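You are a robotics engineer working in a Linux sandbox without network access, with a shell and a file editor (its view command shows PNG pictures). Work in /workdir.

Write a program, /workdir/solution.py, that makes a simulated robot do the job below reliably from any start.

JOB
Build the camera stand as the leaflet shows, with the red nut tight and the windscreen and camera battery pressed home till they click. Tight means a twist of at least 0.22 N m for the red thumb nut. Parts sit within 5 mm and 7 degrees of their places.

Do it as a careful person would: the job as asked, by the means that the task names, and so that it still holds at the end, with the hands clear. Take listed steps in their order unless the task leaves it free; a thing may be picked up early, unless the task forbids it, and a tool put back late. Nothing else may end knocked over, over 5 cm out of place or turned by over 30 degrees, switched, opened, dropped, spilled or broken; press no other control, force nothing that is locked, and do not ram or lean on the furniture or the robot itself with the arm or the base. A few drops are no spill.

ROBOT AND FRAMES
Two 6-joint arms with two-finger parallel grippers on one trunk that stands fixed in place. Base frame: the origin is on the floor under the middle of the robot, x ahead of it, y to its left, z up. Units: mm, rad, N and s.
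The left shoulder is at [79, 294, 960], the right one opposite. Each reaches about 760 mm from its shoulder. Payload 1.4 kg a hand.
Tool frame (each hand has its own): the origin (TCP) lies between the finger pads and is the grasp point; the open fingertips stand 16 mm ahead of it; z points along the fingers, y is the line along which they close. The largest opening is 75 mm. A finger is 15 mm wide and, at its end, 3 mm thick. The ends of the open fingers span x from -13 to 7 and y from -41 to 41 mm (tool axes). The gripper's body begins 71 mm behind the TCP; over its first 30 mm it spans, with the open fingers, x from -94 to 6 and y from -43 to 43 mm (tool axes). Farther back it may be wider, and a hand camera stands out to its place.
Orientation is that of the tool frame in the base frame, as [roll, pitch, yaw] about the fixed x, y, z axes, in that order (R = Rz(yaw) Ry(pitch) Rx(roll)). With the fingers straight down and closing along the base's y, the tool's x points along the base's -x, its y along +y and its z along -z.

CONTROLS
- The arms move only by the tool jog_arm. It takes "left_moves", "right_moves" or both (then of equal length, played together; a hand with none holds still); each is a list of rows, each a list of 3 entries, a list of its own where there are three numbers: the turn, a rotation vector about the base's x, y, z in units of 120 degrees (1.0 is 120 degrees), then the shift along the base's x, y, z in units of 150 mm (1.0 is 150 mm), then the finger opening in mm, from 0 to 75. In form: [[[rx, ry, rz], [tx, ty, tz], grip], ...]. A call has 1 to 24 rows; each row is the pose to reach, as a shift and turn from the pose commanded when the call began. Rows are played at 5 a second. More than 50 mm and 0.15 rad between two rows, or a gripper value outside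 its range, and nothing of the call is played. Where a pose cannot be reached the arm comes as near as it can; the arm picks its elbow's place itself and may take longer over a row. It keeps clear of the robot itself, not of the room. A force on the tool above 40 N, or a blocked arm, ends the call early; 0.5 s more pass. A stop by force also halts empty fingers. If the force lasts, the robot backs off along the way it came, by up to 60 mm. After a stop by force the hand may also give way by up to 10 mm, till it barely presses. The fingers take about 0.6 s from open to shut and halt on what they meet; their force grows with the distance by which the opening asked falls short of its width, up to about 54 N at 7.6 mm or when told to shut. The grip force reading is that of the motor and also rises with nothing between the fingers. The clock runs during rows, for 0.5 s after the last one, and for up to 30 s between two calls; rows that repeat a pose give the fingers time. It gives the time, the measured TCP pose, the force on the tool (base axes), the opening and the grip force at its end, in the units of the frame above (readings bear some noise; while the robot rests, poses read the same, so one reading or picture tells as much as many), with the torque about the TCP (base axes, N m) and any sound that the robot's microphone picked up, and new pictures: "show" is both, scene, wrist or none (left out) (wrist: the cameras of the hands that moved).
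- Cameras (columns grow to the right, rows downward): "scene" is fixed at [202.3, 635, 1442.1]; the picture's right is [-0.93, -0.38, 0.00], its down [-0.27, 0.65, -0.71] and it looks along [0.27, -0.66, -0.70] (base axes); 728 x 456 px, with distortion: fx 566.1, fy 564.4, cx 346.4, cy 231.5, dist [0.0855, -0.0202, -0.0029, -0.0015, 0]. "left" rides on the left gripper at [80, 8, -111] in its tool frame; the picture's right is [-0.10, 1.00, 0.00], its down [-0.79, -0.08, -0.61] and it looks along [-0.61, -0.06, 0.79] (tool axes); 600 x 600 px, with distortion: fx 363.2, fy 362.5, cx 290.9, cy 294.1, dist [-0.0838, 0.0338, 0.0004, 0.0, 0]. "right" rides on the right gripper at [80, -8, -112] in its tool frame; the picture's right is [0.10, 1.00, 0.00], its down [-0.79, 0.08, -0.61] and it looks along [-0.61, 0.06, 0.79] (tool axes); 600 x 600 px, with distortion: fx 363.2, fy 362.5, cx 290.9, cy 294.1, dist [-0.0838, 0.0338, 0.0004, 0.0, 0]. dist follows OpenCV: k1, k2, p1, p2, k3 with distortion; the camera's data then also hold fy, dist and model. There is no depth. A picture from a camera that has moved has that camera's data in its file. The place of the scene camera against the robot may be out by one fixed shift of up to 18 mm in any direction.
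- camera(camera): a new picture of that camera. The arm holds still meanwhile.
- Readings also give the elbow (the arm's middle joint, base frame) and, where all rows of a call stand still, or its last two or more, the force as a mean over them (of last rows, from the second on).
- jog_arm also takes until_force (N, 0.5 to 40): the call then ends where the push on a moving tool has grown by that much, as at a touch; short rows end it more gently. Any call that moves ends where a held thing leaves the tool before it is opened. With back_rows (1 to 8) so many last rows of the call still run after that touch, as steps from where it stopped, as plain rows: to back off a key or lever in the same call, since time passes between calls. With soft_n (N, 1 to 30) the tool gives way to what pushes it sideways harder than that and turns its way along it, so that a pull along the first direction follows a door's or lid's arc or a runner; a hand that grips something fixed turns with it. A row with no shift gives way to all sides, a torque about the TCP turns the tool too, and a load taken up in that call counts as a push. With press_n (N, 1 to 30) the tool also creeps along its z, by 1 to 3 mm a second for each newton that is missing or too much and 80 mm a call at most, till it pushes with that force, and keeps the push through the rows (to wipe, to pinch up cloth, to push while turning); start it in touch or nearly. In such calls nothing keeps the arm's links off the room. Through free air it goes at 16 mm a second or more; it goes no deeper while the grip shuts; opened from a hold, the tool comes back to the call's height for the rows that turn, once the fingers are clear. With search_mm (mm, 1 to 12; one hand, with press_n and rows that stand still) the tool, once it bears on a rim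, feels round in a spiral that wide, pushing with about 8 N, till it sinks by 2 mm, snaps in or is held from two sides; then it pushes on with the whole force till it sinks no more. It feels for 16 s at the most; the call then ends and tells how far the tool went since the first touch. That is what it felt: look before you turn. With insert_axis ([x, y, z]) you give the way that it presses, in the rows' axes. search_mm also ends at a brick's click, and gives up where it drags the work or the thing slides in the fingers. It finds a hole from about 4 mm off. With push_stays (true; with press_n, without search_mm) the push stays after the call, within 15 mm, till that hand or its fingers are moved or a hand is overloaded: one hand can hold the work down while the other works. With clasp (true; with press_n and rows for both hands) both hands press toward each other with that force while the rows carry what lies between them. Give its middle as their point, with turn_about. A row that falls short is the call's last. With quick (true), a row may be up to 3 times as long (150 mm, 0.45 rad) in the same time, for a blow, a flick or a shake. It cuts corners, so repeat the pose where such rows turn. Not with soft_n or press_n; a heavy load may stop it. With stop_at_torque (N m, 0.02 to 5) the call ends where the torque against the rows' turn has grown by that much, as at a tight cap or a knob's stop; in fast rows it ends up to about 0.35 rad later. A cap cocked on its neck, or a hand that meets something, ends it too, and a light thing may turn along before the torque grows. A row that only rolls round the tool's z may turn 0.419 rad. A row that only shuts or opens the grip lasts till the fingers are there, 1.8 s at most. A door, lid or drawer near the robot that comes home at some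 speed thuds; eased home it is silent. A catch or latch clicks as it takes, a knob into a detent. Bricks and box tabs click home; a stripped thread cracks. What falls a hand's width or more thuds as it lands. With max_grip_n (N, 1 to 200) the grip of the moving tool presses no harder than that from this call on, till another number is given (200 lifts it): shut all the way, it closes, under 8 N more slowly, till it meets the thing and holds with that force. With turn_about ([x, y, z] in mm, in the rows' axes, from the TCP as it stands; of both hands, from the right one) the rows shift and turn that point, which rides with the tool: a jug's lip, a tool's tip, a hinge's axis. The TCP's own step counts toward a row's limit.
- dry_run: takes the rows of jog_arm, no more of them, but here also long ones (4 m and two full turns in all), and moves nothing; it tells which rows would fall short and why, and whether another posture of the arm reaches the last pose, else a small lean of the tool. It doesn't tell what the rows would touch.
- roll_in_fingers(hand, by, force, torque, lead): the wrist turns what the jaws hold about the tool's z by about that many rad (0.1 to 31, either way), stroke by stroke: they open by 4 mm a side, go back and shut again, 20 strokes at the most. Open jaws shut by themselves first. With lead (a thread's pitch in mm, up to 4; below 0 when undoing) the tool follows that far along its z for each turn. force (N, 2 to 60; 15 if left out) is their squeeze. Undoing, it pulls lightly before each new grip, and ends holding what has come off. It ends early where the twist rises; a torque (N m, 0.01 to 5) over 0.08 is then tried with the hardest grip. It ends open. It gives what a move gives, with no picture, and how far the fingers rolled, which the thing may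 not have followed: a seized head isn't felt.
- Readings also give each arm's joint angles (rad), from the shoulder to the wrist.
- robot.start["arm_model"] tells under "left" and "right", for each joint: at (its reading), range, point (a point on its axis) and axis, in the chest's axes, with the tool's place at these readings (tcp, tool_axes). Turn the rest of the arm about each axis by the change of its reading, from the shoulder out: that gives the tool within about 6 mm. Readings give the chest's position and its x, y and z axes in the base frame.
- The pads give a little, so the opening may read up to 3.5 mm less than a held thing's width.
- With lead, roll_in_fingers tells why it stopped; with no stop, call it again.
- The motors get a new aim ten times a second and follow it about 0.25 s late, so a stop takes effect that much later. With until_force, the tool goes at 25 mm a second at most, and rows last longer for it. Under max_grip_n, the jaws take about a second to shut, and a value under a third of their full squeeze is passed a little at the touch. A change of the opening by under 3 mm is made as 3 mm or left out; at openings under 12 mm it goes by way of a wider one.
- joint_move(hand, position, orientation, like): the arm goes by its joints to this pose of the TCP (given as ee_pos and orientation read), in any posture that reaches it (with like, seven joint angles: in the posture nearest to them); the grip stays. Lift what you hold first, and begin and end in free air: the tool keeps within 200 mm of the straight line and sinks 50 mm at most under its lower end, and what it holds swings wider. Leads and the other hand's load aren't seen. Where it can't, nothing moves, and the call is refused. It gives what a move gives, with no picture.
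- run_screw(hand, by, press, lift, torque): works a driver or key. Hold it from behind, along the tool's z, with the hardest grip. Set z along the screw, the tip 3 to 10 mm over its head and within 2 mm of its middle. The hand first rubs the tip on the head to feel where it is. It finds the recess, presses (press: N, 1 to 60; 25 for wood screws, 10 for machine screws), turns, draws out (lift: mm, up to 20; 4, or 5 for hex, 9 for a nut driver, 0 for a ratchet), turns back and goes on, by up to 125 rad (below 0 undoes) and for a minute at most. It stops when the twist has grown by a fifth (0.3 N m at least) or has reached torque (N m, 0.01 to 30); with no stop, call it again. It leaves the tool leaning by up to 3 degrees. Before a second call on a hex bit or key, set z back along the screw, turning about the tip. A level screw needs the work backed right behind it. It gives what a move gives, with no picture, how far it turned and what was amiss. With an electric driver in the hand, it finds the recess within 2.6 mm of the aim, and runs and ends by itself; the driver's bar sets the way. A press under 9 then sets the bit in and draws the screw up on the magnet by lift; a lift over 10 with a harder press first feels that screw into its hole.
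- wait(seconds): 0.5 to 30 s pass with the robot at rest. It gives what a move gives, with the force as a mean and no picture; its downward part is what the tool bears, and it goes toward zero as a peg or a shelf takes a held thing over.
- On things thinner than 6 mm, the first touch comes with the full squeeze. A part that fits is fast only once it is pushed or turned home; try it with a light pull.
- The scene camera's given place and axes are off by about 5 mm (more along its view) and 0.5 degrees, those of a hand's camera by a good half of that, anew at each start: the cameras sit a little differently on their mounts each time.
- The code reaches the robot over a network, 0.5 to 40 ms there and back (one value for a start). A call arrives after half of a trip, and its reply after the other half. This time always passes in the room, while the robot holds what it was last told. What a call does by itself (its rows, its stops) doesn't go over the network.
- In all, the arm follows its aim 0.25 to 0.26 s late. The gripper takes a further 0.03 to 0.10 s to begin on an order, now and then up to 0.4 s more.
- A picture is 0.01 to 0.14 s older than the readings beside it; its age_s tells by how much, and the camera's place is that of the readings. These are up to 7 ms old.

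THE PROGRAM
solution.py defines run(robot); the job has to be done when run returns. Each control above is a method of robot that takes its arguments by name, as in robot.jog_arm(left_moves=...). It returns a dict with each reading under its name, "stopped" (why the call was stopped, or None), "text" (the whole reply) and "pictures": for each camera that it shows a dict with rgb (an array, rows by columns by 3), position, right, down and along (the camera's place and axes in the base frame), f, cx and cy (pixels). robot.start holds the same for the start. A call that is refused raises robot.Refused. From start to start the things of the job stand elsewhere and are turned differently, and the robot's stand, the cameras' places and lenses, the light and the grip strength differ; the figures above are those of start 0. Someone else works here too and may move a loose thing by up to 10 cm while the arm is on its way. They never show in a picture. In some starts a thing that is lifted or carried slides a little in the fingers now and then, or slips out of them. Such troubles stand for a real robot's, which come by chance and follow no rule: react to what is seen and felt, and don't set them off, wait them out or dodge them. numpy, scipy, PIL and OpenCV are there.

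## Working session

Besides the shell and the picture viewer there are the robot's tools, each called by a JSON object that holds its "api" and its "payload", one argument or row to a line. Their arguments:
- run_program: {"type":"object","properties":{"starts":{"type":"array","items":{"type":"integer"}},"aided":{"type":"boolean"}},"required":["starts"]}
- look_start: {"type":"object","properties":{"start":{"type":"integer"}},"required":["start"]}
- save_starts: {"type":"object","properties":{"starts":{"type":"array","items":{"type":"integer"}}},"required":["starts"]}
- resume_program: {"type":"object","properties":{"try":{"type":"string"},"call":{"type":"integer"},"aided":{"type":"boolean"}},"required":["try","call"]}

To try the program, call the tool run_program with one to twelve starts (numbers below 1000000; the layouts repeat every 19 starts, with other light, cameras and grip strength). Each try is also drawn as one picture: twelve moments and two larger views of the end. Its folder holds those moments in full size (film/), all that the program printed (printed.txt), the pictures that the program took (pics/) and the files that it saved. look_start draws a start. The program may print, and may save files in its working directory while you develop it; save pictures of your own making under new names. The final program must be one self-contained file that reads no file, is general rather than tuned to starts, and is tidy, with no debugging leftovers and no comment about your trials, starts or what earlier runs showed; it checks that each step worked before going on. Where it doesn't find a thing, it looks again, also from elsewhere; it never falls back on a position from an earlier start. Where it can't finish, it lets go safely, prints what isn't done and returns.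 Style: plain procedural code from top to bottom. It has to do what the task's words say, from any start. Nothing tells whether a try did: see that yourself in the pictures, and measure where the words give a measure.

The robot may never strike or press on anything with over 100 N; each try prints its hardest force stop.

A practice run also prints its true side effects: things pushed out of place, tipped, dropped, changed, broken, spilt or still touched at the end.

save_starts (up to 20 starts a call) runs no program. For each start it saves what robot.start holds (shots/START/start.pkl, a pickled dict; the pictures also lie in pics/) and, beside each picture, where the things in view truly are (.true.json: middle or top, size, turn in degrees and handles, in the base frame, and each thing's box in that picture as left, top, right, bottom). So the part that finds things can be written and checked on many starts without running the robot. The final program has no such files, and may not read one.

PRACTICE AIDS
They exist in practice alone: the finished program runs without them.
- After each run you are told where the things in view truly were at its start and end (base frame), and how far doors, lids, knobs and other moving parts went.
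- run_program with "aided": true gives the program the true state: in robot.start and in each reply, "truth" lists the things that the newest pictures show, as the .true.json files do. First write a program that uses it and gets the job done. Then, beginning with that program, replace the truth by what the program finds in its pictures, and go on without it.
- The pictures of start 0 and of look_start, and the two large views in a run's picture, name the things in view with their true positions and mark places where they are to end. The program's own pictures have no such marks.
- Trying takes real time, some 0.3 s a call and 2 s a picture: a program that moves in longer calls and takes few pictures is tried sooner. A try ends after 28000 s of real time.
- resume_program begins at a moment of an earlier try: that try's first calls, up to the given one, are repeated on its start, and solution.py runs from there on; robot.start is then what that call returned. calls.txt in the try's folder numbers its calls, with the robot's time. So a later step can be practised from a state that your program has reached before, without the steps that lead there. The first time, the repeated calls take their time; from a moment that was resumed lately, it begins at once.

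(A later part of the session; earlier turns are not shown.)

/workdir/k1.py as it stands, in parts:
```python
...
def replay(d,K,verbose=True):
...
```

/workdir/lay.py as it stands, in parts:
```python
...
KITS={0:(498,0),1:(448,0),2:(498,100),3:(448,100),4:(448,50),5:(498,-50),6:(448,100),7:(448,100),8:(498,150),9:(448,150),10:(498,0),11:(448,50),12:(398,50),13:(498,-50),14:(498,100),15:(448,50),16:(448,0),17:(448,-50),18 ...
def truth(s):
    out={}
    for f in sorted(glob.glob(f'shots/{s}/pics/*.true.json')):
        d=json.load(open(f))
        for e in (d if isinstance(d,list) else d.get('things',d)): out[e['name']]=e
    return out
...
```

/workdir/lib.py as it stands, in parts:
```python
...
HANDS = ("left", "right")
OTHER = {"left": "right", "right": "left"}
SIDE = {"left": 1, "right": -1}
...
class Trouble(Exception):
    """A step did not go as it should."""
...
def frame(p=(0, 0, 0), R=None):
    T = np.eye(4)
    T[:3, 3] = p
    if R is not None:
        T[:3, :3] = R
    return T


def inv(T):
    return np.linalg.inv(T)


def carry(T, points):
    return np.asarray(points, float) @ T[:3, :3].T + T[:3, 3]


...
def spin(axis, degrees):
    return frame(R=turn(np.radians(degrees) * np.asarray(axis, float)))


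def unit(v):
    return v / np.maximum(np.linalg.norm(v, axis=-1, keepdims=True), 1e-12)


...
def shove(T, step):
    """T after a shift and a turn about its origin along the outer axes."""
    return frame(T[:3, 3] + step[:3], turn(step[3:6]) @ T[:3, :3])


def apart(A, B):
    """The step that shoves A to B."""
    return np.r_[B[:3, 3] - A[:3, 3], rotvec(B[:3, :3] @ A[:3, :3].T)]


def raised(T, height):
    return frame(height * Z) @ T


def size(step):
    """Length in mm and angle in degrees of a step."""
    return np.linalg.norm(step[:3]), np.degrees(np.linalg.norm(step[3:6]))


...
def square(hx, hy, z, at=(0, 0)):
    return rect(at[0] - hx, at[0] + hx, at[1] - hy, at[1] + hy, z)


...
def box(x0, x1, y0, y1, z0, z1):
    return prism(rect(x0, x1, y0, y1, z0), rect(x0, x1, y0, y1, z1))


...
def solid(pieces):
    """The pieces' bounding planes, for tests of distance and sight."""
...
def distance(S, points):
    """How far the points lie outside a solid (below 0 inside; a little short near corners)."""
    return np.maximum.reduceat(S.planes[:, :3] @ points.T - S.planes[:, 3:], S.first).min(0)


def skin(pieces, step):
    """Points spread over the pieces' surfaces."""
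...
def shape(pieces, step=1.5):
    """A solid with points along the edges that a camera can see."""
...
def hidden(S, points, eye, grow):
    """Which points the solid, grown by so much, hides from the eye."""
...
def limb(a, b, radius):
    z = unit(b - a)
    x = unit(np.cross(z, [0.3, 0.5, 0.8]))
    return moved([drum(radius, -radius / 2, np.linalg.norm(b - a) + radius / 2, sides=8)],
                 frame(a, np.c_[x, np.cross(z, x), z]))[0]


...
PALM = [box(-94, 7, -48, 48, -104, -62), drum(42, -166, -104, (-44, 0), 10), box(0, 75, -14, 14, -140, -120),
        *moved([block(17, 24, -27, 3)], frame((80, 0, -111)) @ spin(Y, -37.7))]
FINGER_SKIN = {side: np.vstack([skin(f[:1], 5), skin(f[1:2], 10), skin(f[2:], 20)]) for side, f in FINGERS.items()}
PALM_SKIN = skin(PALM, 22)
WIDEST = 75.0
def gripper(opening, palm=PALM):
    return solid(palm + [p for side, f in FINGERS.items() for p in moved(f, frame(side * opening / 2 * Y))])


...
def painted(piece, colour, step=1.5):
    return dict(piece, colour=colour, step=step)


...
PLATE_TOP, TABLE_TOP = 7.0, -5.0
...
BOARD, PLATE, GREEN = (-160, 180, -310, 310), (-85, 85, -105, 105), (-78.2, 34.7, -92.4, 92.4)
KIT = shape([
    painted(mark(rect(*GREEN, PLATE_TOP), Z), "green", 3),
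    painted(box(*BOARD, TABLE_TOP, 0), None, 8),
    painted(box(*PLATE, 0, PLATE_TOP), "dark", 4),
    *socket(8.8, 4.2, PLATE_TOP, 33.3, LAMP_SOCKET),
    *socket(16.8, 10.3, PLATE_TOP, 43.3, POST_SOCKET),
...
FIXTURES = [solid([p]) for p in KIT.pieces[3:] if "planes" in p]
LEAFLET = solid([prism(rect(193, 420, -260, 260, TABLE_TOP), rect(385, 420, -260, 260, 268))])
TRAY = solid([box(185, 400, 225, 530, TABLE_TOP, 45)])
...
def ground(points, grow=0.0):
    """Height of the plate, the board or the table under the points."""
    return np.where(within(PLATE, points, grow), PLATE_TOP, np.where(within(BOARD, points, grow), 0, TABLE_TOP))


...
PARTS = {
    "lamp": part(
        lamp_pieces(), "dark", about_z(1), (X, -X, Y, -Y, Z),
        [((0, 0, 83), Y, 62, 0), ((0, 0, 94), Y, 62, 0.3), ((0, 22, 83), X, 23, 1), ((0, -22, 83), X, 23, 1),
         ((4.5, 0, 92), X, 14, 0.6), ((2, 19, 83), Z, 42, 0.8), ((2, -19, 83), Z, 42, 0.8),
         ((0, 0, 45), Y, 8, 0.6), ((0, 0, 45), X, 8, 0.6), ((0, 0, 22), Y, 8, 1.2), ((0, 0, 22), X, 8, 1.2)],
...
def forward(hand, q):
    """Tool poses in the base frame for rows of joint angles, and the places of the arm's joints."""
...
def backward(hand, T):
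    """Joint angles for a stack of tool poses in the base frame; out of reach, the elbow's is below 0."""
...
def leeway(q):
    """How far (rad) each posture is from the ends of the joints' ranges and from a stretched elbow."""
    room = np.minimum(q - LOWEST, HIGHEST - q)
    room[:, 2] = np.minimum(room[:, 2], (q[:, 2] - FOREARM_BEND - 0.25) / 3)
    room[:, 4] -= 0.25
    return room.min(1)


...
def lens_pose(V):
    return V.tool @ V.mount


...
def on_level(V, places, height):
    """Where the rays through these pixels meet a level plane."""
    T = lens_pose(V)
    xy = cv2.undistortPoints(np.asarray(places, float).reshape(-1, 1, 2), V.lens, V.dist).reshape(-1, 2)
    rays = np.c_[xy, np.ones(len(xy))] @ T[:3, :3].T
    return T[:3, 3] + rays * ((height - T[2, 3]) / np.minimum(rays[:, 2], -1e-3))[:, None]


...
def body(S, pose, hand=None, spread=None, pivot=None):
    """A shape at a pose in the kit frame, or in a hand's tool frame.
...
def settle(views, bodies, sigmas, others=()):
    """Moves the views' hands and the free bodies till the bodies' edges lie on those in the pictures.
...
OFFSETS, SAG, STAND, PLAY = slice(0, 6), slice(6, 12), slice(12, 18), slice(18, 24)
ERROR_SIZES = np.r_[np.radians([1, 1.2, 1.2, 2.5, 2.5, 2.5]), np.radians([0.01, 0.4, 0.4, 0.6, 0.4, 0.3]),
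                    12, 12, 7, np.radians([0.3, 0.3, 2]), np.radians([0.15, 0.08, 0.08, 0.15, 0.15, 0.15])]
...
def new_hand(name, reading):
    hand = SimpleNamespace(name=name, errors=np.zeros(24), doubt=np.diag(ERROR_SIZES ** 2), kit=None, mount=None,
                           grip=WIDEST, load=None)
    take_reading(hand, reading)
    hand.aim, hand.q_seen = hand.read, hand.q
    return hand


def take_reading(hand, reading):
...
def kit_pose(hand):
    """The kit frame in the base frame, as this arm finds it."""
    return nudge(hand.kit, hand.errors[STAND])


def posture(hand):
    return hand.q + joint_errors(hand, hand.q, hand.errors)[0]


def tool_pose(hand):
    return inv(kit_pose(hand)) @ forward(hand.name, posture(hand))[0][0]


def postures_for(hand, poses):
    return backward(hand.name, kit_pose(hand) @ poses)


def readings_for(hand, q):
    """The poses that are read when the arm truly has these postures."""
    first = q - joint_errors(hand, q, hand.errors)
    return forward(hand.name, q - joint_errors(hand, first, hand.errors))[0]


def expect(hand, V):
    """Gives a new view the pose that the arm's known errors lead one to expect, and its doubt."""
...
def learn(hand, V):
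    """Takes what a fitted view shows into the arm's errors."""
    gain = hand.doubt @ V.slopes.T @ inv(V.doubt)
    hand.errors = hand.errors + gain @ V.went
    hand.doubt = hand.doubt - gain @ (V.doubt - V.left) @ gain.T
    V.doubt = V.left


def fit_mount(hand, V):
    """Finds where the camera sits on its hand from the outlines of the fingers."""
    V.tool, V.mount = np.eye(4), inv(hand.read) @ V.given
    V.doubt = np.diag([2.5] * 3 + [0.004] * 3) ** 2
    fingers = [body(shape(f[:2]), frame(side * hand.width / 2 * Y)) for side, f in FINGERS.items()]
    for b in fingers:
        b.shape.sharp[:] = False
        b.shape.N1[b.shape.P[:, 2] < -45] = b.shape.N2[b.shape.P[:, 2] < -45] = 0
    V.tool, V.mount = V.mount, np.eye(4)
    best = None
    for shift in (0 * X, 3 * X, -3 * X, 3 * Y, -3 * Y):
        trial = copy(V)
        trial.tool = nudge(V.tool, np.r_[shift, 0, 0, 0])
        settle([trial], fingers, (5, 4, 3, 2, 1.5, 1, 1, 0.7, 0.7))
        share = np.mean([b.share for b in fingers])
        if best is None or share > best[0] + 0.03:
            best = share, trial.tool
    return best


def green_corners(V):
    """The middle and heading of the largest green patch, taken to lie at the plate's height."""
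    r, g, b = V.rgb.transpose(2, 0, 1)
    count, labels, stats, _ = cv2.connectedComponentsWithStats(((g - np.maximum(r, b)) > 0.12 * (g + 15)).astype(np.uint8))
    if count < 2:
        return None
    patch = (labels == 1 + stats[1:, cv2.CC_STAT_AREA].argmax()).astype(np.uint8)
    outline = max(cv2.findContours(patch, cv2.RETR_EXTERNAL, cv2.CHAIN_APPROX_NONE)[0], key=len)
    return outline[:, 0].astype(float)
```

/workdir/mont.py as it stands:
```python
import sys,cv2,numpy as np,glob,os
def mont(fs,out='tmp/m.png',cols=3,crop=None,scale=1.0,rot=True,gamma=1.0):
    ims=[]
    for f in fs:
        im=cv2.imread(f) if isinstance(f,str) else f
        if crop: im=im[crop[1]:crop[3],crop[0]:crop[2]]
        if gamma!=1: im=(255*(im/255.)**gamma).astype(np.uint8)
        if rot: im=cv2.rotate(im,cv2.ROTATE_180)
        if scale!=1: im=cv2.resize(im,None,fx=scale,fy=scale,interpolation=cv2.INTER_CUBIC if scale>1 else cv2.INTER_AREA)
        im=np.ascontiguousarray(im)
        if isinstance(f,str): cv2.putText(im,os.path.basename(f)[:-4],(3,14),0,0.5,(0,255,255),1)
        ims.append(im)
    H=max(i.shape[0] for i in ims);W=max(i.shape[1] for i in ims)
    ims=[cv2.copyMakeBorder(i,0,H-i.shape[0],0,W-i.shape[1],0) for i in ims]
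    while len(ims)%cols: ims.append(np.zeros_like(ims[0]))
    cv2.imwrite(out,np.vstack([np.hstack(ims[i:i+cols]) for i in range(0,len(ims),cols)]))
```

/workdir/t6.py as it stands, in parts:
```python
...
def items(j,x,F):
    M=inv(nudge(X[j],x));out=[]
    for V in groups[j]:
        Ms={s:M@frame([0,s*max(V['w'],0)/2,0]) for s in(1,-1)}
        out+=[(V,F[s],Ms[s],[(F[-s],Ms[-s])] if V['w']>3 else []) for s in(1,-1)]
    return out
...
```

```bash
cd /workdir; python - <<'E'
s=open('src/e_hands.py').read()
s=s[:s.index("def green_corners")].rstrip()+"\n"
s=s.replace("errors=np.zeros(24), doubt","errors=USUAL_ERRORS, doubt")
s=s.replace("ERROR_SIZES = np.r_[np.radians([1, 1.2, 1.2, 2.5, 2.5, 2.5]), np.radians([0.01, 0.4, 0.4, 0.6, 0.4, 0.3]),",
"USUAL_ERRORS = np.r_[np.zeros(6), np.radians([0, 0.55, 0.15, 0.45, 0, 0]), np.zeros(12)]\nERROR_SIZES = np.r_[np.radians([1, 1.2, 1.2, 2.5, 2.5, 2.5]), np.radians([0.01, 0.3, 0.3, 0.4, 0.3, 0.1]),")
s=s.replace('''    V.tool, V.mount = np.eye(4), inv(hand.read) @ V.given
    V.doubt''','''    V.tool, V.mount = inv(hand.read) @ V.given, np.eye(4)
    V.doubt''').replace("    V.tool, V.mount = V.mount, np.eye(4)\n","")
open('src/e_hands.py','w').write(s)
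E
cat > src/f_motion.py <<'E'


# ---------------------------------------------------------------- free room

SHELF = solid([box(-200, 135, -420, 420, 600, 925)])
LINK_RADIUS = 48.0


def place_of(job, b):
    return tool_pose(job.hands[b.hand]) @ b.pose if b.hand else b.pose


def arm_solids(hand, q=None, opening=None, palm=PALM):
    """The gripper and the links of an arm, each with its pose in the kit frame."""
    T, joints = forward(hand.name, posture(hand) if q is None else q)
    back = inv(kit_pose(hand))
    links = solid([limb(a, b, LINK_RADIUS - 6) for a, b in zip(joints[0], joints[0, 1:])])
    return [(gripper(hand.width if opening is None else opening, palm), back @ T[0]), (links, back)]


def obstacles(job, hand, skip=(), other_arm=True):
    found = [(S, np.eye(4)) for S in (*FIXTURES, LEAFLET, TRAY)] + [(SHELF, inv(kit_pose(hand)))]
    found += [(b.shape, place_of(job, b)) for name, b in job.things.items()
              if name not in skip and b.hand != hand.name]
    return found + (arm_solids(job.hands[OTHER[hand.name]]) if other_arm else [])


def room(points, solids, cap=30.0, floor=True):
    """For each set of points, their least distance from the solids; the ground counts as a little farther."""
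    flat = points.reshape(-1, 3)
    least = np.minimum(flat[:, 2] - ground(flat, 3) + 2.5, cap) if floor else np.full(len(flat), cap)
    x, y, z = np.ascontiguousarray(flat.T)
    for S, pose in solids:
        corners = carry(pose, S.corners)
        low, high = corners.min(0) - cap, corners.max(0) + cap
        near = np.flatnonzero((z < high[2]) & (x > low[0]) & (x < high[0]) & (y > low[1]) & (y < high[1]) & (z > low[2]))
        if len(near):
            least[near] = np.minimum(least[near], distance(S, carry(inv(pose), flat[near])))
    return least.reshape(points.shape[:-1]).min(-1)


def spread_over(poses, points):
    return points @ poses[:, :3, :3].transpose(0, 2, 1) + poses[:, None, :3, 3]


def clearance(hand, q, solids, opening, load=None):
    """How near the arm comes to the solids in each posture."""
    T, joints = forward(hand.name, q)
    back = inv(kit_pose(hand))
    links = np.concatenate([np.linspace(joints[:, k], joints[:, k + 1], n, axis=1)[:, skip:]
                            for k, n, skip in ((0, 6, 3), (1, 7, 1), (2, 3, 1))], 1)
    fingers = np.vstack([points + side * opening / 2 * Y for side, points in FINGER_SKIN.items()])
    least = np.minimum(room(spread_over(back @ T, fingers), solids), room(spread_over(back @ T, PALM_SKIN), solids, 34) - 4)
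    if load is not None:
        least = np.minimum(least, room(spread_over(back @ T, load), solids))
    return np.minimum(least, room(carry(back, links), solids, 30 + LINK_RADIUS) - LINK_RADIUS)


def load_skin(job, hand):
    b = job.things.get(hand.load)
    return None if b is None else carry(b.pose, b.shape.skin[::3])


# ---------------------------------------------------------------- moving

def absorb(job, reply):
    for hand in job.hands.values():
        take_reading(hand, reply)
    job.heard += reply["text"].lower()


def play(job, hand, poses, may_stop=False, **options):
    """Sends the tool through poses, given as they are read. Tells whether it was stopped on the way."""
    for k in range(0, len(poses), 24):
        steps = [apart(hand.aim, T) for T in poses[k:k + 24]]
        rows = [[(s[3:] / np.radians(120)).tolist(), (s[:3] / 150).tolist(), float(hand.grip)] for s in steps]
        reply = job.robot.jog_arm(**{hand.name + "_moves": rows}, **options)
        absorb(job, reply)
        hand.aim = hand.read if reply["stopped"] else poses[k:k + 24][-1]
        if hand.load and hand.grip == 0 and lost_load(job, hand, reply):
            job.things.pop(hand.load)
            name, hand.load = hand.load, None
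            raise Trouble(f"the {name} slipped out of the {hand.name} hand")
        if reply["stopped"]:
            if may_stop:
                return True
            raise Trouble(f"the {hand.name} arm was stopped: {reply['stopped']}")
    return False


def lost_load(job, hand, reply):
    return hand.width < hand.held_width - 3 and hand.width < 2 or "left the" in str(reply["stopped"])


def steps_to(start, step, length, angle=0.1):
    count = int(max(size(step)[0] / length, np.linalg.norm(step[3:]) / angle)) + 1
    return [shove(start, step * k / count) for k in range(1, count + 1)]


def reading_at(hand, pose):
    q = postures_for(hand, pose)
    if leeway(q)[0] < -0.06:
        raise Trouble(f"a pose is out of the {hand.name} arm's reach")
    return readings_for(hand, q)[0]


def glide(job, hand, pose, length=12.0, hold=1, **options):
    """Moves the tool in a straight line by as much as it is away from the pose."""
    poses = steps_to(hand.aim, apart(hand.read, reading_at(hand, pose)), length)
    return play(job, hand, poses + poses[-1:] * hold, **options)


def home_in(job, hand, pose, within_mm=0.7, tries=4):
    """Brings the tool onto a pose against the joints' friction, each time coming down from a little above."""
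    goal = reading_at(hand, pose)
    for _ in range(tries):
        error = apart(hand.read, goal)
        if np.linalg.norm(error[:2]) < within_mm and abs(error[2]) < 3 * within_mm and size(error)[1] < 0.7 * within_mm:
            return
        aim = shove(hand.aim, 0.8 * error)
        play(job, hand, steps_to(hand.aim, apart(hand.aim, raised(aim, 8)), 12)
             + [raised(aim, height) for height in (8, 6, 4, 2, 0, 0)])


def set_grip(job, hand, opening, **options):
    hand.grip = opening
    play(job, hand, [hand.aim] * 2, **options)


def between(hand, postures):
    """Closely spaced postures along straight lines in the joints, and how far along each one is."""
    q = [postures[0][None]]
    for a, b in zip(postures, postures[1:]):
        q.append(np.linspace(a, b, int(np.abs((b - a) * [650, 600, 450, 260, 220, 130]).max() / 14) + 2)[1:])
    q = np.vstack(q)
    T = forward(hand.name, q)[0]
    shifts = np.linalg.norm(np.diff(T[:, :3, 3], axis=0), axis=1)
    turns = np.linalg.norm(np.diff(T[:, :3, :3], axis=0), axis=(1, 2)) / np.sqrt(2)
    return q, np.r_[0, np.cumsum(np.maximum(shifts, 300 * turns) + 1e-6)]


def detours(hand, start, goal):
    """Lists of postures to pass through, the plainest first."""
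    def lifted(q, height):
        up = backward(hand.name, raised(forward(hand.name, q)[0][0], height))
        return up[0] if leeway(up)[0] > 0.03 else q - [0, height / 450, 0, 0, 0, 0]

    yield []
    heights = (0, 40, 90, 160, 240)
    for a, b in sorted(((a, b) for a in heights for b in heights), key=sum)[1:]:
        yield [lifted(start, a), lifted(goal, b)]
    chance = np.random.default_rng(0)
    for _ in range(120):
        middle = (start + goal) / 2 + chance.normal(size=6) * [0.4, 0.3, 0.3, 0.4, 0.4, 0.4] - [0, 0.45, 0, 0, 0, 0]
        yield [lifted(start, chance.choice(heights[:3])), middle, lifted(goal, chance.choice(heights[:3]))]


def travel(job, hand, pose, opening=None):
    """Takes the hand to a pose along a way that keeps clear of all that is known, slowly where it is close."""
    start, goal = posture(hand), postures_for(hand, pose)[0]
    solids, load = obstacles(job, hand), load_skin(job, hand)
    opening = hand.grip if opening is None else opening
    wide, best = max(hand.width, opening), None
    for through in detours(hand, start, goal):
        if through and leeway(np.array(through)).min() < 0:
            continue
        q, along = between(hand, [start, *through, goal])
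        free = clearance(hand, q, solids, wide, load)
        needed = np.minimum(20, np.minimum(free[0] - 1 + 0.2 * along, free[-1] - 1 + 0.2 * (along[-1] - along)))
        spare = (free - needed).min()
        if best is None or spare > best[0]:
            best = spare, q, along, free
        if spare >= 0:
            break
    spare, q, along, free = best
    if spare < -8:
        raise Trouble(f"no free way for the {hand.name} arm")
    marks = [0.0]
    while marks[-1] < along[-1]:
        near = free[np.abs(along - marks[-1]) < 40].min()
        marks.append(marks[-1] + min(np.clip(1.3 * near, 10, 36), 12 + 0.6 * marks[-1], 6 + 0.5 * (along[-1] - marks[-1])))
    poses = readings_for(hand, np.array([np.interp(marks[1:], along, angles) for angles in q.T]).T)
    slack = apart(hand.read, hand.aim)
    hand.grip = opening
    play(job, hand, [shove(T, slack * max(0, 0.8 - 0.2 * k)) for k, T in enumerate([*poses, *[poses[-1]] * 2])])
    hand.aim = shove(hand.aim, 0.3 * apart(hand.aim, hand.read))


def park(job, hand):
    """Takes the hand up and out to its own side."""
    rest = inv(kit_pose(hand)) @ frame((290, 420 * SIDE[hand.name], 1010)) @ spin(Y, 180)
    if size(apart(tool_pose(hand), rest))[0] > 30:
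        travel(job, hand, rest)
E
cat > src/g_looking.py <<'E'


# ---------------------------------------------------------------- looking

GAZE = unit(np.array([0, -0.33, 1.0]))


def robot_bodies(job, views):
    """The grippers and links as bodies that may hide things."""
    found = []
    for hand in job.hands.values():
        own = any(V.hand == hand.name for V in views)
        (fingers, pose), (links, back) = arm_solids(hand, palm=PALM[:1] if own else PALM)
        found += [body(fingers, np.eye(4), hand.name)] if own else [body(fingers, pose), body(links, back)]
    return found


def things_as_seen(job, views, skip=()):
    own = {V.hand for V in views}
    return [b if b.hand in own else body(b.shape, place_of(job, b)) for name, b in job.things.items() if name not in skip]


def snap(job, hand):
    return view(job.robot.camera(camera=hand.name)["pictures"][hand.name], hand.name)


def look(job, hand, V=None):
    """Takes a picture and finds from the kit's edges where it was taken from."""
    V = V or snap(job, hand)
    expect(hand, V)
    V.robot = robot_bodies(job, [V])
    kit, expected = body(KIT, np.eye(4)), V.tool
    settle([V], [kit], (5, 4, 3, 2, 1.5, 1, 1), V.robot + things_as_seen(job, [V]))
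    V.share = kit.share
    if kit.share > 0.45 and V.went @ inv(V.doubt) @ V.went < 120:
        learn(hand, V)
    else:
        V.tool = expected
    return V


def viewpoint(job, hand, points, distances, cost=None, skip=()):
    """A tool pose from which the hand's camera sees the points; cost rates the directions toward the camera."""
    target = points.mean(0)
    heading, rise, span, roll = (a.ravel() for a in np.meshgrid(
        np.radians(np.arange(0, 360, 15)), np.radians([12, 25, 40, 55, 70]), distances, np.radians(np.arange(0, 360, 30))))
    back = np.c_[np.cos(rise) * np.cos(heading), np.cos(rise) * np.sin(heading), np.sin(rise)]
    level = unit(np.cross(Z, back))
    right = np.cos(roll)[:, None] * level + np.sin(roll)[:, None] * np.cross(back, level)
    lenses = np.tile(np.eye(4), (len(back), 1, 1))
    lenses[:, :3, :3] = np.stack([right, np.cross(right, back), -back], 2) @ np.array([X, np.cross(GAZE, X), GAZE])
    lenses[:, :3, 3] = target + span[:, None] * back
    poses = lenses @ inv(hand.mount)
    q = postures_for(hand, poses)
    costs = (0.15 * np.linalg.norm(q - posture(hand), axis=1) + 3 * np.maximum(0, 0.35 - leeway(q))
             + 0.004 * np.abs(span - distances[0]) + (0 if cost is None else cost(back)))
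    order = [k for k in np.argsort(costs) if leeway(q[k:k + 1])[0] > 0.1][:400]
    solids = obstacles(job, hand)
    screens = obstacles(job, hand, skip)
    best = None
    for k in order:
        if best is not None and costs[k] > best[0]:
            break
        if clearance(hand, q[k], solids, WIDEST if hand.load is None else hand.width, load_skin(job, hand))[0] < 20:
            continue
        covered = np.any([hidden(S, carry(inv(T), points), carry(inv(T), lenses[k, :3, 3]), 0) for S, T in screens], 0)
        if best is None or costs[k] + 3 * covered.mean() < best[0]:
            best = costs[k] + 3 * covered.mean(), poses[k]
    if best is None:
        raise Trouble(f"the {hand.name} camera finds no place to look from")
    return best[1]


def from_above(back):
    return 3 * (1 - back[:, 2])


def greenness(V):
    r, g, b = V.rgb.transpose(2, 0, 1)
    return np.clip((g - np.maximum(r, b)) / (g + 15), 0, 0.25)


def fit_plate(job, hand, V):
    """Finds the kit from the plate's green patch in this view, and learns the arm's errors from it."""
    V.tool, V.mount = tool_pose(hand), hand.mount
    green = greenness(V)
    outlines = cv2.findContours((green > 0.11).astype(np.uint8), cv2.RETR_EXTERNAL, cv2.CHAIN_APPROX_NONE)[0]
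    patch = shape([*KIT.pieces[:1], painted(box(*PLATE, 0, PLATE_TOP), None, 1000)])
    for outline in sorted(outlines, key=cv2.contourArea, reverse=True)[:2]:
        middle, sides, angle = cv2.minAreaRect(on_level(V, outline[:, 0], PLATE_TOP)[:, :2].astype(np.float32))
        if not (85 < min(sides) < 140 and 150 < max(sides) < 220):
            continue
        heading = (angle + (90 if sides[0] > sides[1] else 0) + 90) % 180 - 90
        trial = copy(hand)
        trial.kit = kit_pose(hand) @ frame((*middle, 0)) @ spin(Z, heading) @ frame((-np.mean(GREEN[:2]), 0, 0))
        rough = copy(V)
        rough.tone = cv2.merge([200 * green] * 3)
        expect(trial, rough)
        settle([rough], [body(patch, np.eye(4))], (20, 15, 10, 6, 4, 3, 2, 1.5),
               [body(gripper(hand.width, PALM[:1]), np.eye(4), hand.name)])
        learn(trial, rough)
        job.hands[hand.name] = trial
        if look(job, trial, V).share > 0.6:
            return True
        job.hands[hand.name] = hand
    return False


def find_kit(job, name):
    """Lets one hand look over the table till it has the plate well in view."""
    for x, y in ((0, 0), (0, 0), (0, 130), (0, -130), (-90, 0), (90, 0), (0, 250), (0, -250)):
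        hand = job.hands[name]
        patch = carry(frame((x - 20, y, PLATE_TOP)), square(50, 80, 0))
        travel(job, hand, viewpoint(job, hand, patch, (400, 450), from_above), WIDEST)
        V = snap(job, hand)
        if fit_plate(job, hand, V):
            return V
    raise Trouble("the stand plate is not to be found")
E
cat > src/z_run.py <<'E'


def run(robot):
    job = SimpleNamespace(robot=robot, hands={name: new_hand(name, robot.start) for name in HANDS}, things={}, heard="")
    for hand in job.hands.values():
        hand.kit = frame((450, 50, 745))
        hand.mount = fit_mount(hand, view(robot.start["pictures"][hand.name], hand.name))[1]
    job.things["unknown"] = body(solid([box(-330, 330, -450, 450, 0, 70), box(30, 190, 50, 300, 0, 192)]), np.eye(4))
    views = []
    park(job, job.hands["right"])
    for name, spots in (("left", ((-110, 150), (50, 280))), ("right", ((-120, -130), (0, -320), (130, -100)))):
        unknown = job.things["unknown"]
        views.append(find_kit(job, name))
        hand = job.hands[name]
        if name == "left":
            job.hands["right"].kit = hand.kit
        for spot in spots:
            travel(job, hand, viewpoint(job, hand, square(30, 30, 75, spot) - 0 * Z, (270, 320, 370), from_above))
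            views.append(look(job, hand))
        park(job, hand)
    job.views = views
    return job
E
cat > dev.py <<'E'


import pickle, time, traceback
np.set_printoptions(precision=1, suppress=True, linewidth=200)
_run = run
_view = view
def view(picture, hand):
    V = _view(picture, hand); V.raw = picture["rgb"]; V.pic = {k: v for k, v in picture.items() if k != "rgb"}
    return V
def run(robot):
    job = _run(robot)
    out = []
    for V in job.views:
        print(V.hand, round(V.share, 2), lens_pose(V)[:3, 3], lens_pose(V)[:3, 2])
        out.append(dict(pic=dict(V.pic, rgb=V.raw), hand=V.hand, tool=V.tool, mount=V.mount, doubt=V.doubt, robot=V.robot))
    pickle.dump(out, open("views.pkl", "wb"))
    for h in job.hands.values(): print(kit_pose(h)[:3, 3], np.degrees(h.errors[:6]), h.mount[:3, 3])
E
python - <<'E'
s=open('/workdir/src/g_looking.py').read()
s=s.replace("for name, b in job.things.items() if name not in skip]","for name, b in job.things.items()\n            if name in PARTS and name not in skip]")
s=s.replace("    screens = obstacles(job, hand, skip)\n","    screens = obstacles(job, hand, (*skip, \"unknown\"))\n")
open('/workdir/src/g_looking.py','w').write(s)
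E
cat src/*.py dev.py > solution.py; cat src/*.py > lib.py; python -c "import solution"
```

```text
(no output)
```

{"api": "run_program", "payload": {
  "starts": [0,8]
}}

```text
start 0: the program ran to its end; ended at 34 s after 17 calls; force stops 0; side effects: none; picture: runs/007_start0/film.png
truly, at the start (base frame, mm): silver post middle [603.0, 175.0, 839.0], turned -90.0 degrees; blue camera arm middle [507.0, 303.0, 755.0], turned -9.0 degrees; black camera middle [357.0, 54.0, 774.0], turned 93.0 degrees; small lamp middle [638.0, -52.0, 757.0], turned 3.0 degrees; white diffuser middle [528.0, -255.0, 770.0], turned -90.0 degrees; red thumb nut middle [419.0, 189.0, 756.0], turned -26.0 degrees; yellow camera battery middle [569.0, -352.0, 746.0], turned -163.0 degrees; orange windscreen middle [337.0, -110.0, 760.0], turned -77.0 degrees; stand plate middle [498.0, 0.0, 767.0], turned -90.0 degrees; grey kit board middle [508.0, 0.0, 755.0], turned -90.0 degrees
truly, at the end (base frame, mm): silver post middle [603.0, 175.0, 839.0], turned -90.0 degrees; blue camera arm middle [507.0, 303.0, 755.0], turned -9.0 degrees; black camera middle [357.0, 54.0, 774.0], turned 93.0 degrees; small lamp middle [638.0, -52.0, 757.0], turned 3.0 degrees; white diffuser middle [528.0, -255.0, 770.0], turned -90.0 degrees; silver microphone middle [618.0, -270.0, 789.0], turned -90.0 degrees; red thumb nut middle [419.0, 189.0, 756.0], turned -26.0 degrees; yellow camera battery middle [569.0, -352.0, 746.0], turned -163.0 degrees; orange windscreen middle [337.0, -110.0, 760.0], turned -77.0 degrees
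left 0.87 [-196.7   86.8  378.5] [ 0.5  0.2 -0.9]
left 0.89 [-199.9  123.2  330.9] [ 0.5  0.3 -0.8]
left 0.85 [-40.4 301.9 332.4] [ 0.3  0.2 -0.9]
right 0.8 [ -90.8 -122.1  385.8] [-0.   0.4 -0.9]
right 0.84 [-118.2 -218.7  330.2] [-0.2  0.6 -0.8]
right 0.83 [ -80.8 -362.6  330.6] [ 0.3  0.5 -0.8]
right 0.8 [  41.7 -128.3  326.6] [ 0.1  0.3 -0.9]
[490.3   5.5 743.3] [-0.4 -0.1  0.7  2.8  1.4 -0. ] [  85.1    9.6 -111.5]
[493.5  -1.1 742.7] [ 0.  -0.5  0.4  0.5  0.2 -1.3] [  79.4   -8.3 -112.3]

start 8: the program ran to its end; ended at 38 s after 19 calls; force stops 0; side effects: none; picture: runs/007_start8/film.png
truly, at the start (base frame, mm): silver post middle [603.0, 325.0, 839.0], turned -90.0 degrees; blue camera arm middle [598.0, 416.0, 755.0], turned 115.0 degrees; black camera middle [459.0, -27.0, 774.0], turned -115.0 degrees; small lamp middle [694.0, 71.0, 773.0], turned -180.0 degrees; white diffuser middle [528.0, -105.0, 770.0], turned -90.0 degrees; silver microphone middle [618.0, -120.0, 789.0], turned -90.0 degrees; red thumb nut middle [370.0, -3.0, 756.0], turned 158.0 degrees; yellow camera battery middle [379.0, -154.0, 751.0], turned 95.0 degrees; orange windscreen middle [350.0, 61.0, 759.0], turned -171.0 degrees; stand plate middle [498.0, 150.0, 767.0], turned -90.0 degrees; grey kit board middle [508.0, 150.0, 755.0], turned -90.0 degrees
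truly, at the end (base frame, mm): silver post middle [603.0, 325.0, 839.0], turned -90.0 degrees; blue camera arm middle [598.0, 416.0, 755.0], turned 115.0 degrees; black camera middle [459.0, -27.0, 774.0], turned -115.0 degrees; small lamp middle [694.0, 71.0, 773.0], turned -180.0 degrees; white diffuser middle [528.0, -105.0, 770.0], turned -90.0 degrees; silver microphone middle [618.0, -120.0, 789.0], turned -90.0 degrees; yellow camera battery middle [379.0, -154.0, 751.0], turned 95.0 degrees; stand plate middle [498.0, 150.0, 767.0], turned -90.0 degrees; grey kit board middle [508.0, 150.0, 755.0], turned -90.0 degrees
left 0.84 [-205.4  -66.6  382.2] [ 0.5  0.2 -0.8]
left 0.9 [-173.8   83.5  331. ] [ 0.3  0.5 -0.8]
left 0.89 [-42.9 278.6 329.9] [ 0.2  0.3 -0.9]
right 0.79 [-124.2 -113.1  382.8] [-0.   0.3 -0.9]
right 0.67 [-208.  -110.2  330.3] [ 0.  0. -1.]
right 0.77 [ -65.9 -251.3  330.7] [ 0. -0. -1.]
right 0.8 [  -4.7 -179.7  297.9] [ 0.2  0.4 -0.9]
[495.2 149.8 745.7] [ 0.3 -0.9  0.   0.4  1.1 -0.2] [  80.     5.2 -111.9]
[485.9 157.8 746.7] [ 0.9 -0.5  0.   1.5  1.2  2.9] [  81.3   -9.3 -113.2]
```

```bash
cd /workdir; python - <<'E'
import pickle
from lib import *
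from mont import mont
D=pickle.load(open('runs/007_start8/views.pkl','rb'))
mont([d['pic']['rgb'][:450,:,::-1] for d in D],cols=4,scale=0.6,gamma=0.8)
E
```

```text
(no output)
```

View /workdir/tmp/m.png

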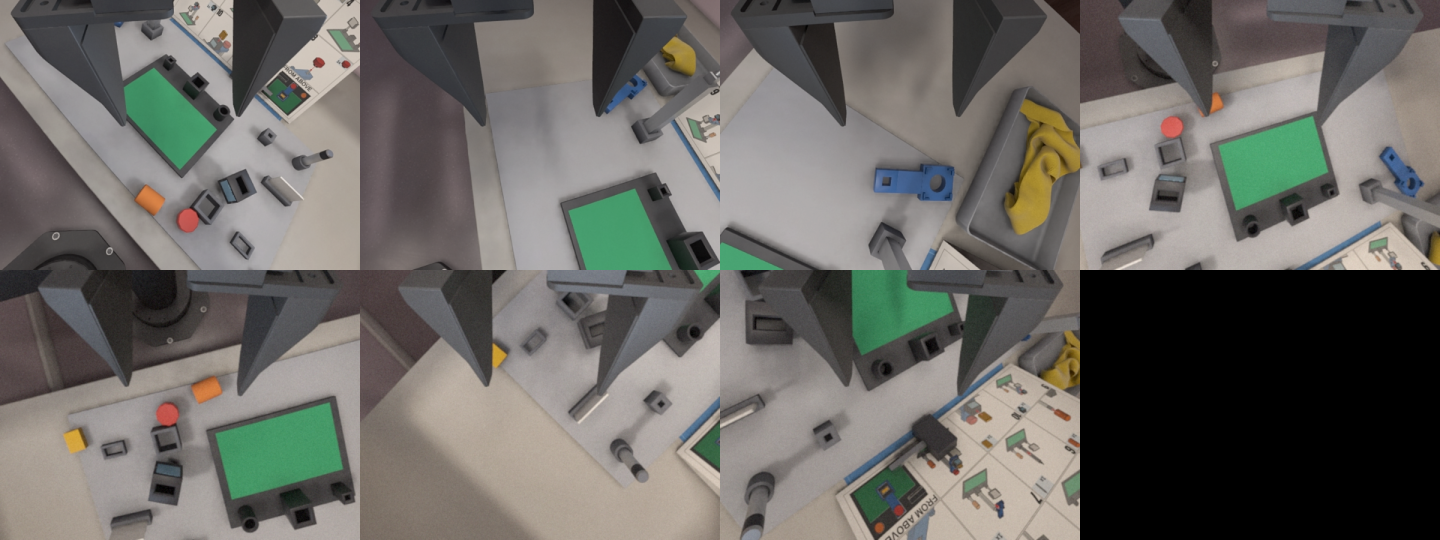

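```bash
cd /workdir; python - <<'E'
s=open('dev.py').read()
s=s.replace("        print(V.hand, round(V.share, 2), lens_pose(V)[:3, 3], lens_pose(V)[:3, 2])\n","")
s=s.replace("    for h in job.hands.values(): print(kit_pose(h)[:3, 3], np.degrees(h.errors[:6]), h.mount[:3, 3])","    print([round(V.share, 2) for V in job.views])")
open('dev.py','w').write(s)
E
cat src/*.py dev.py > solution.py
```

```text
(no output)
```

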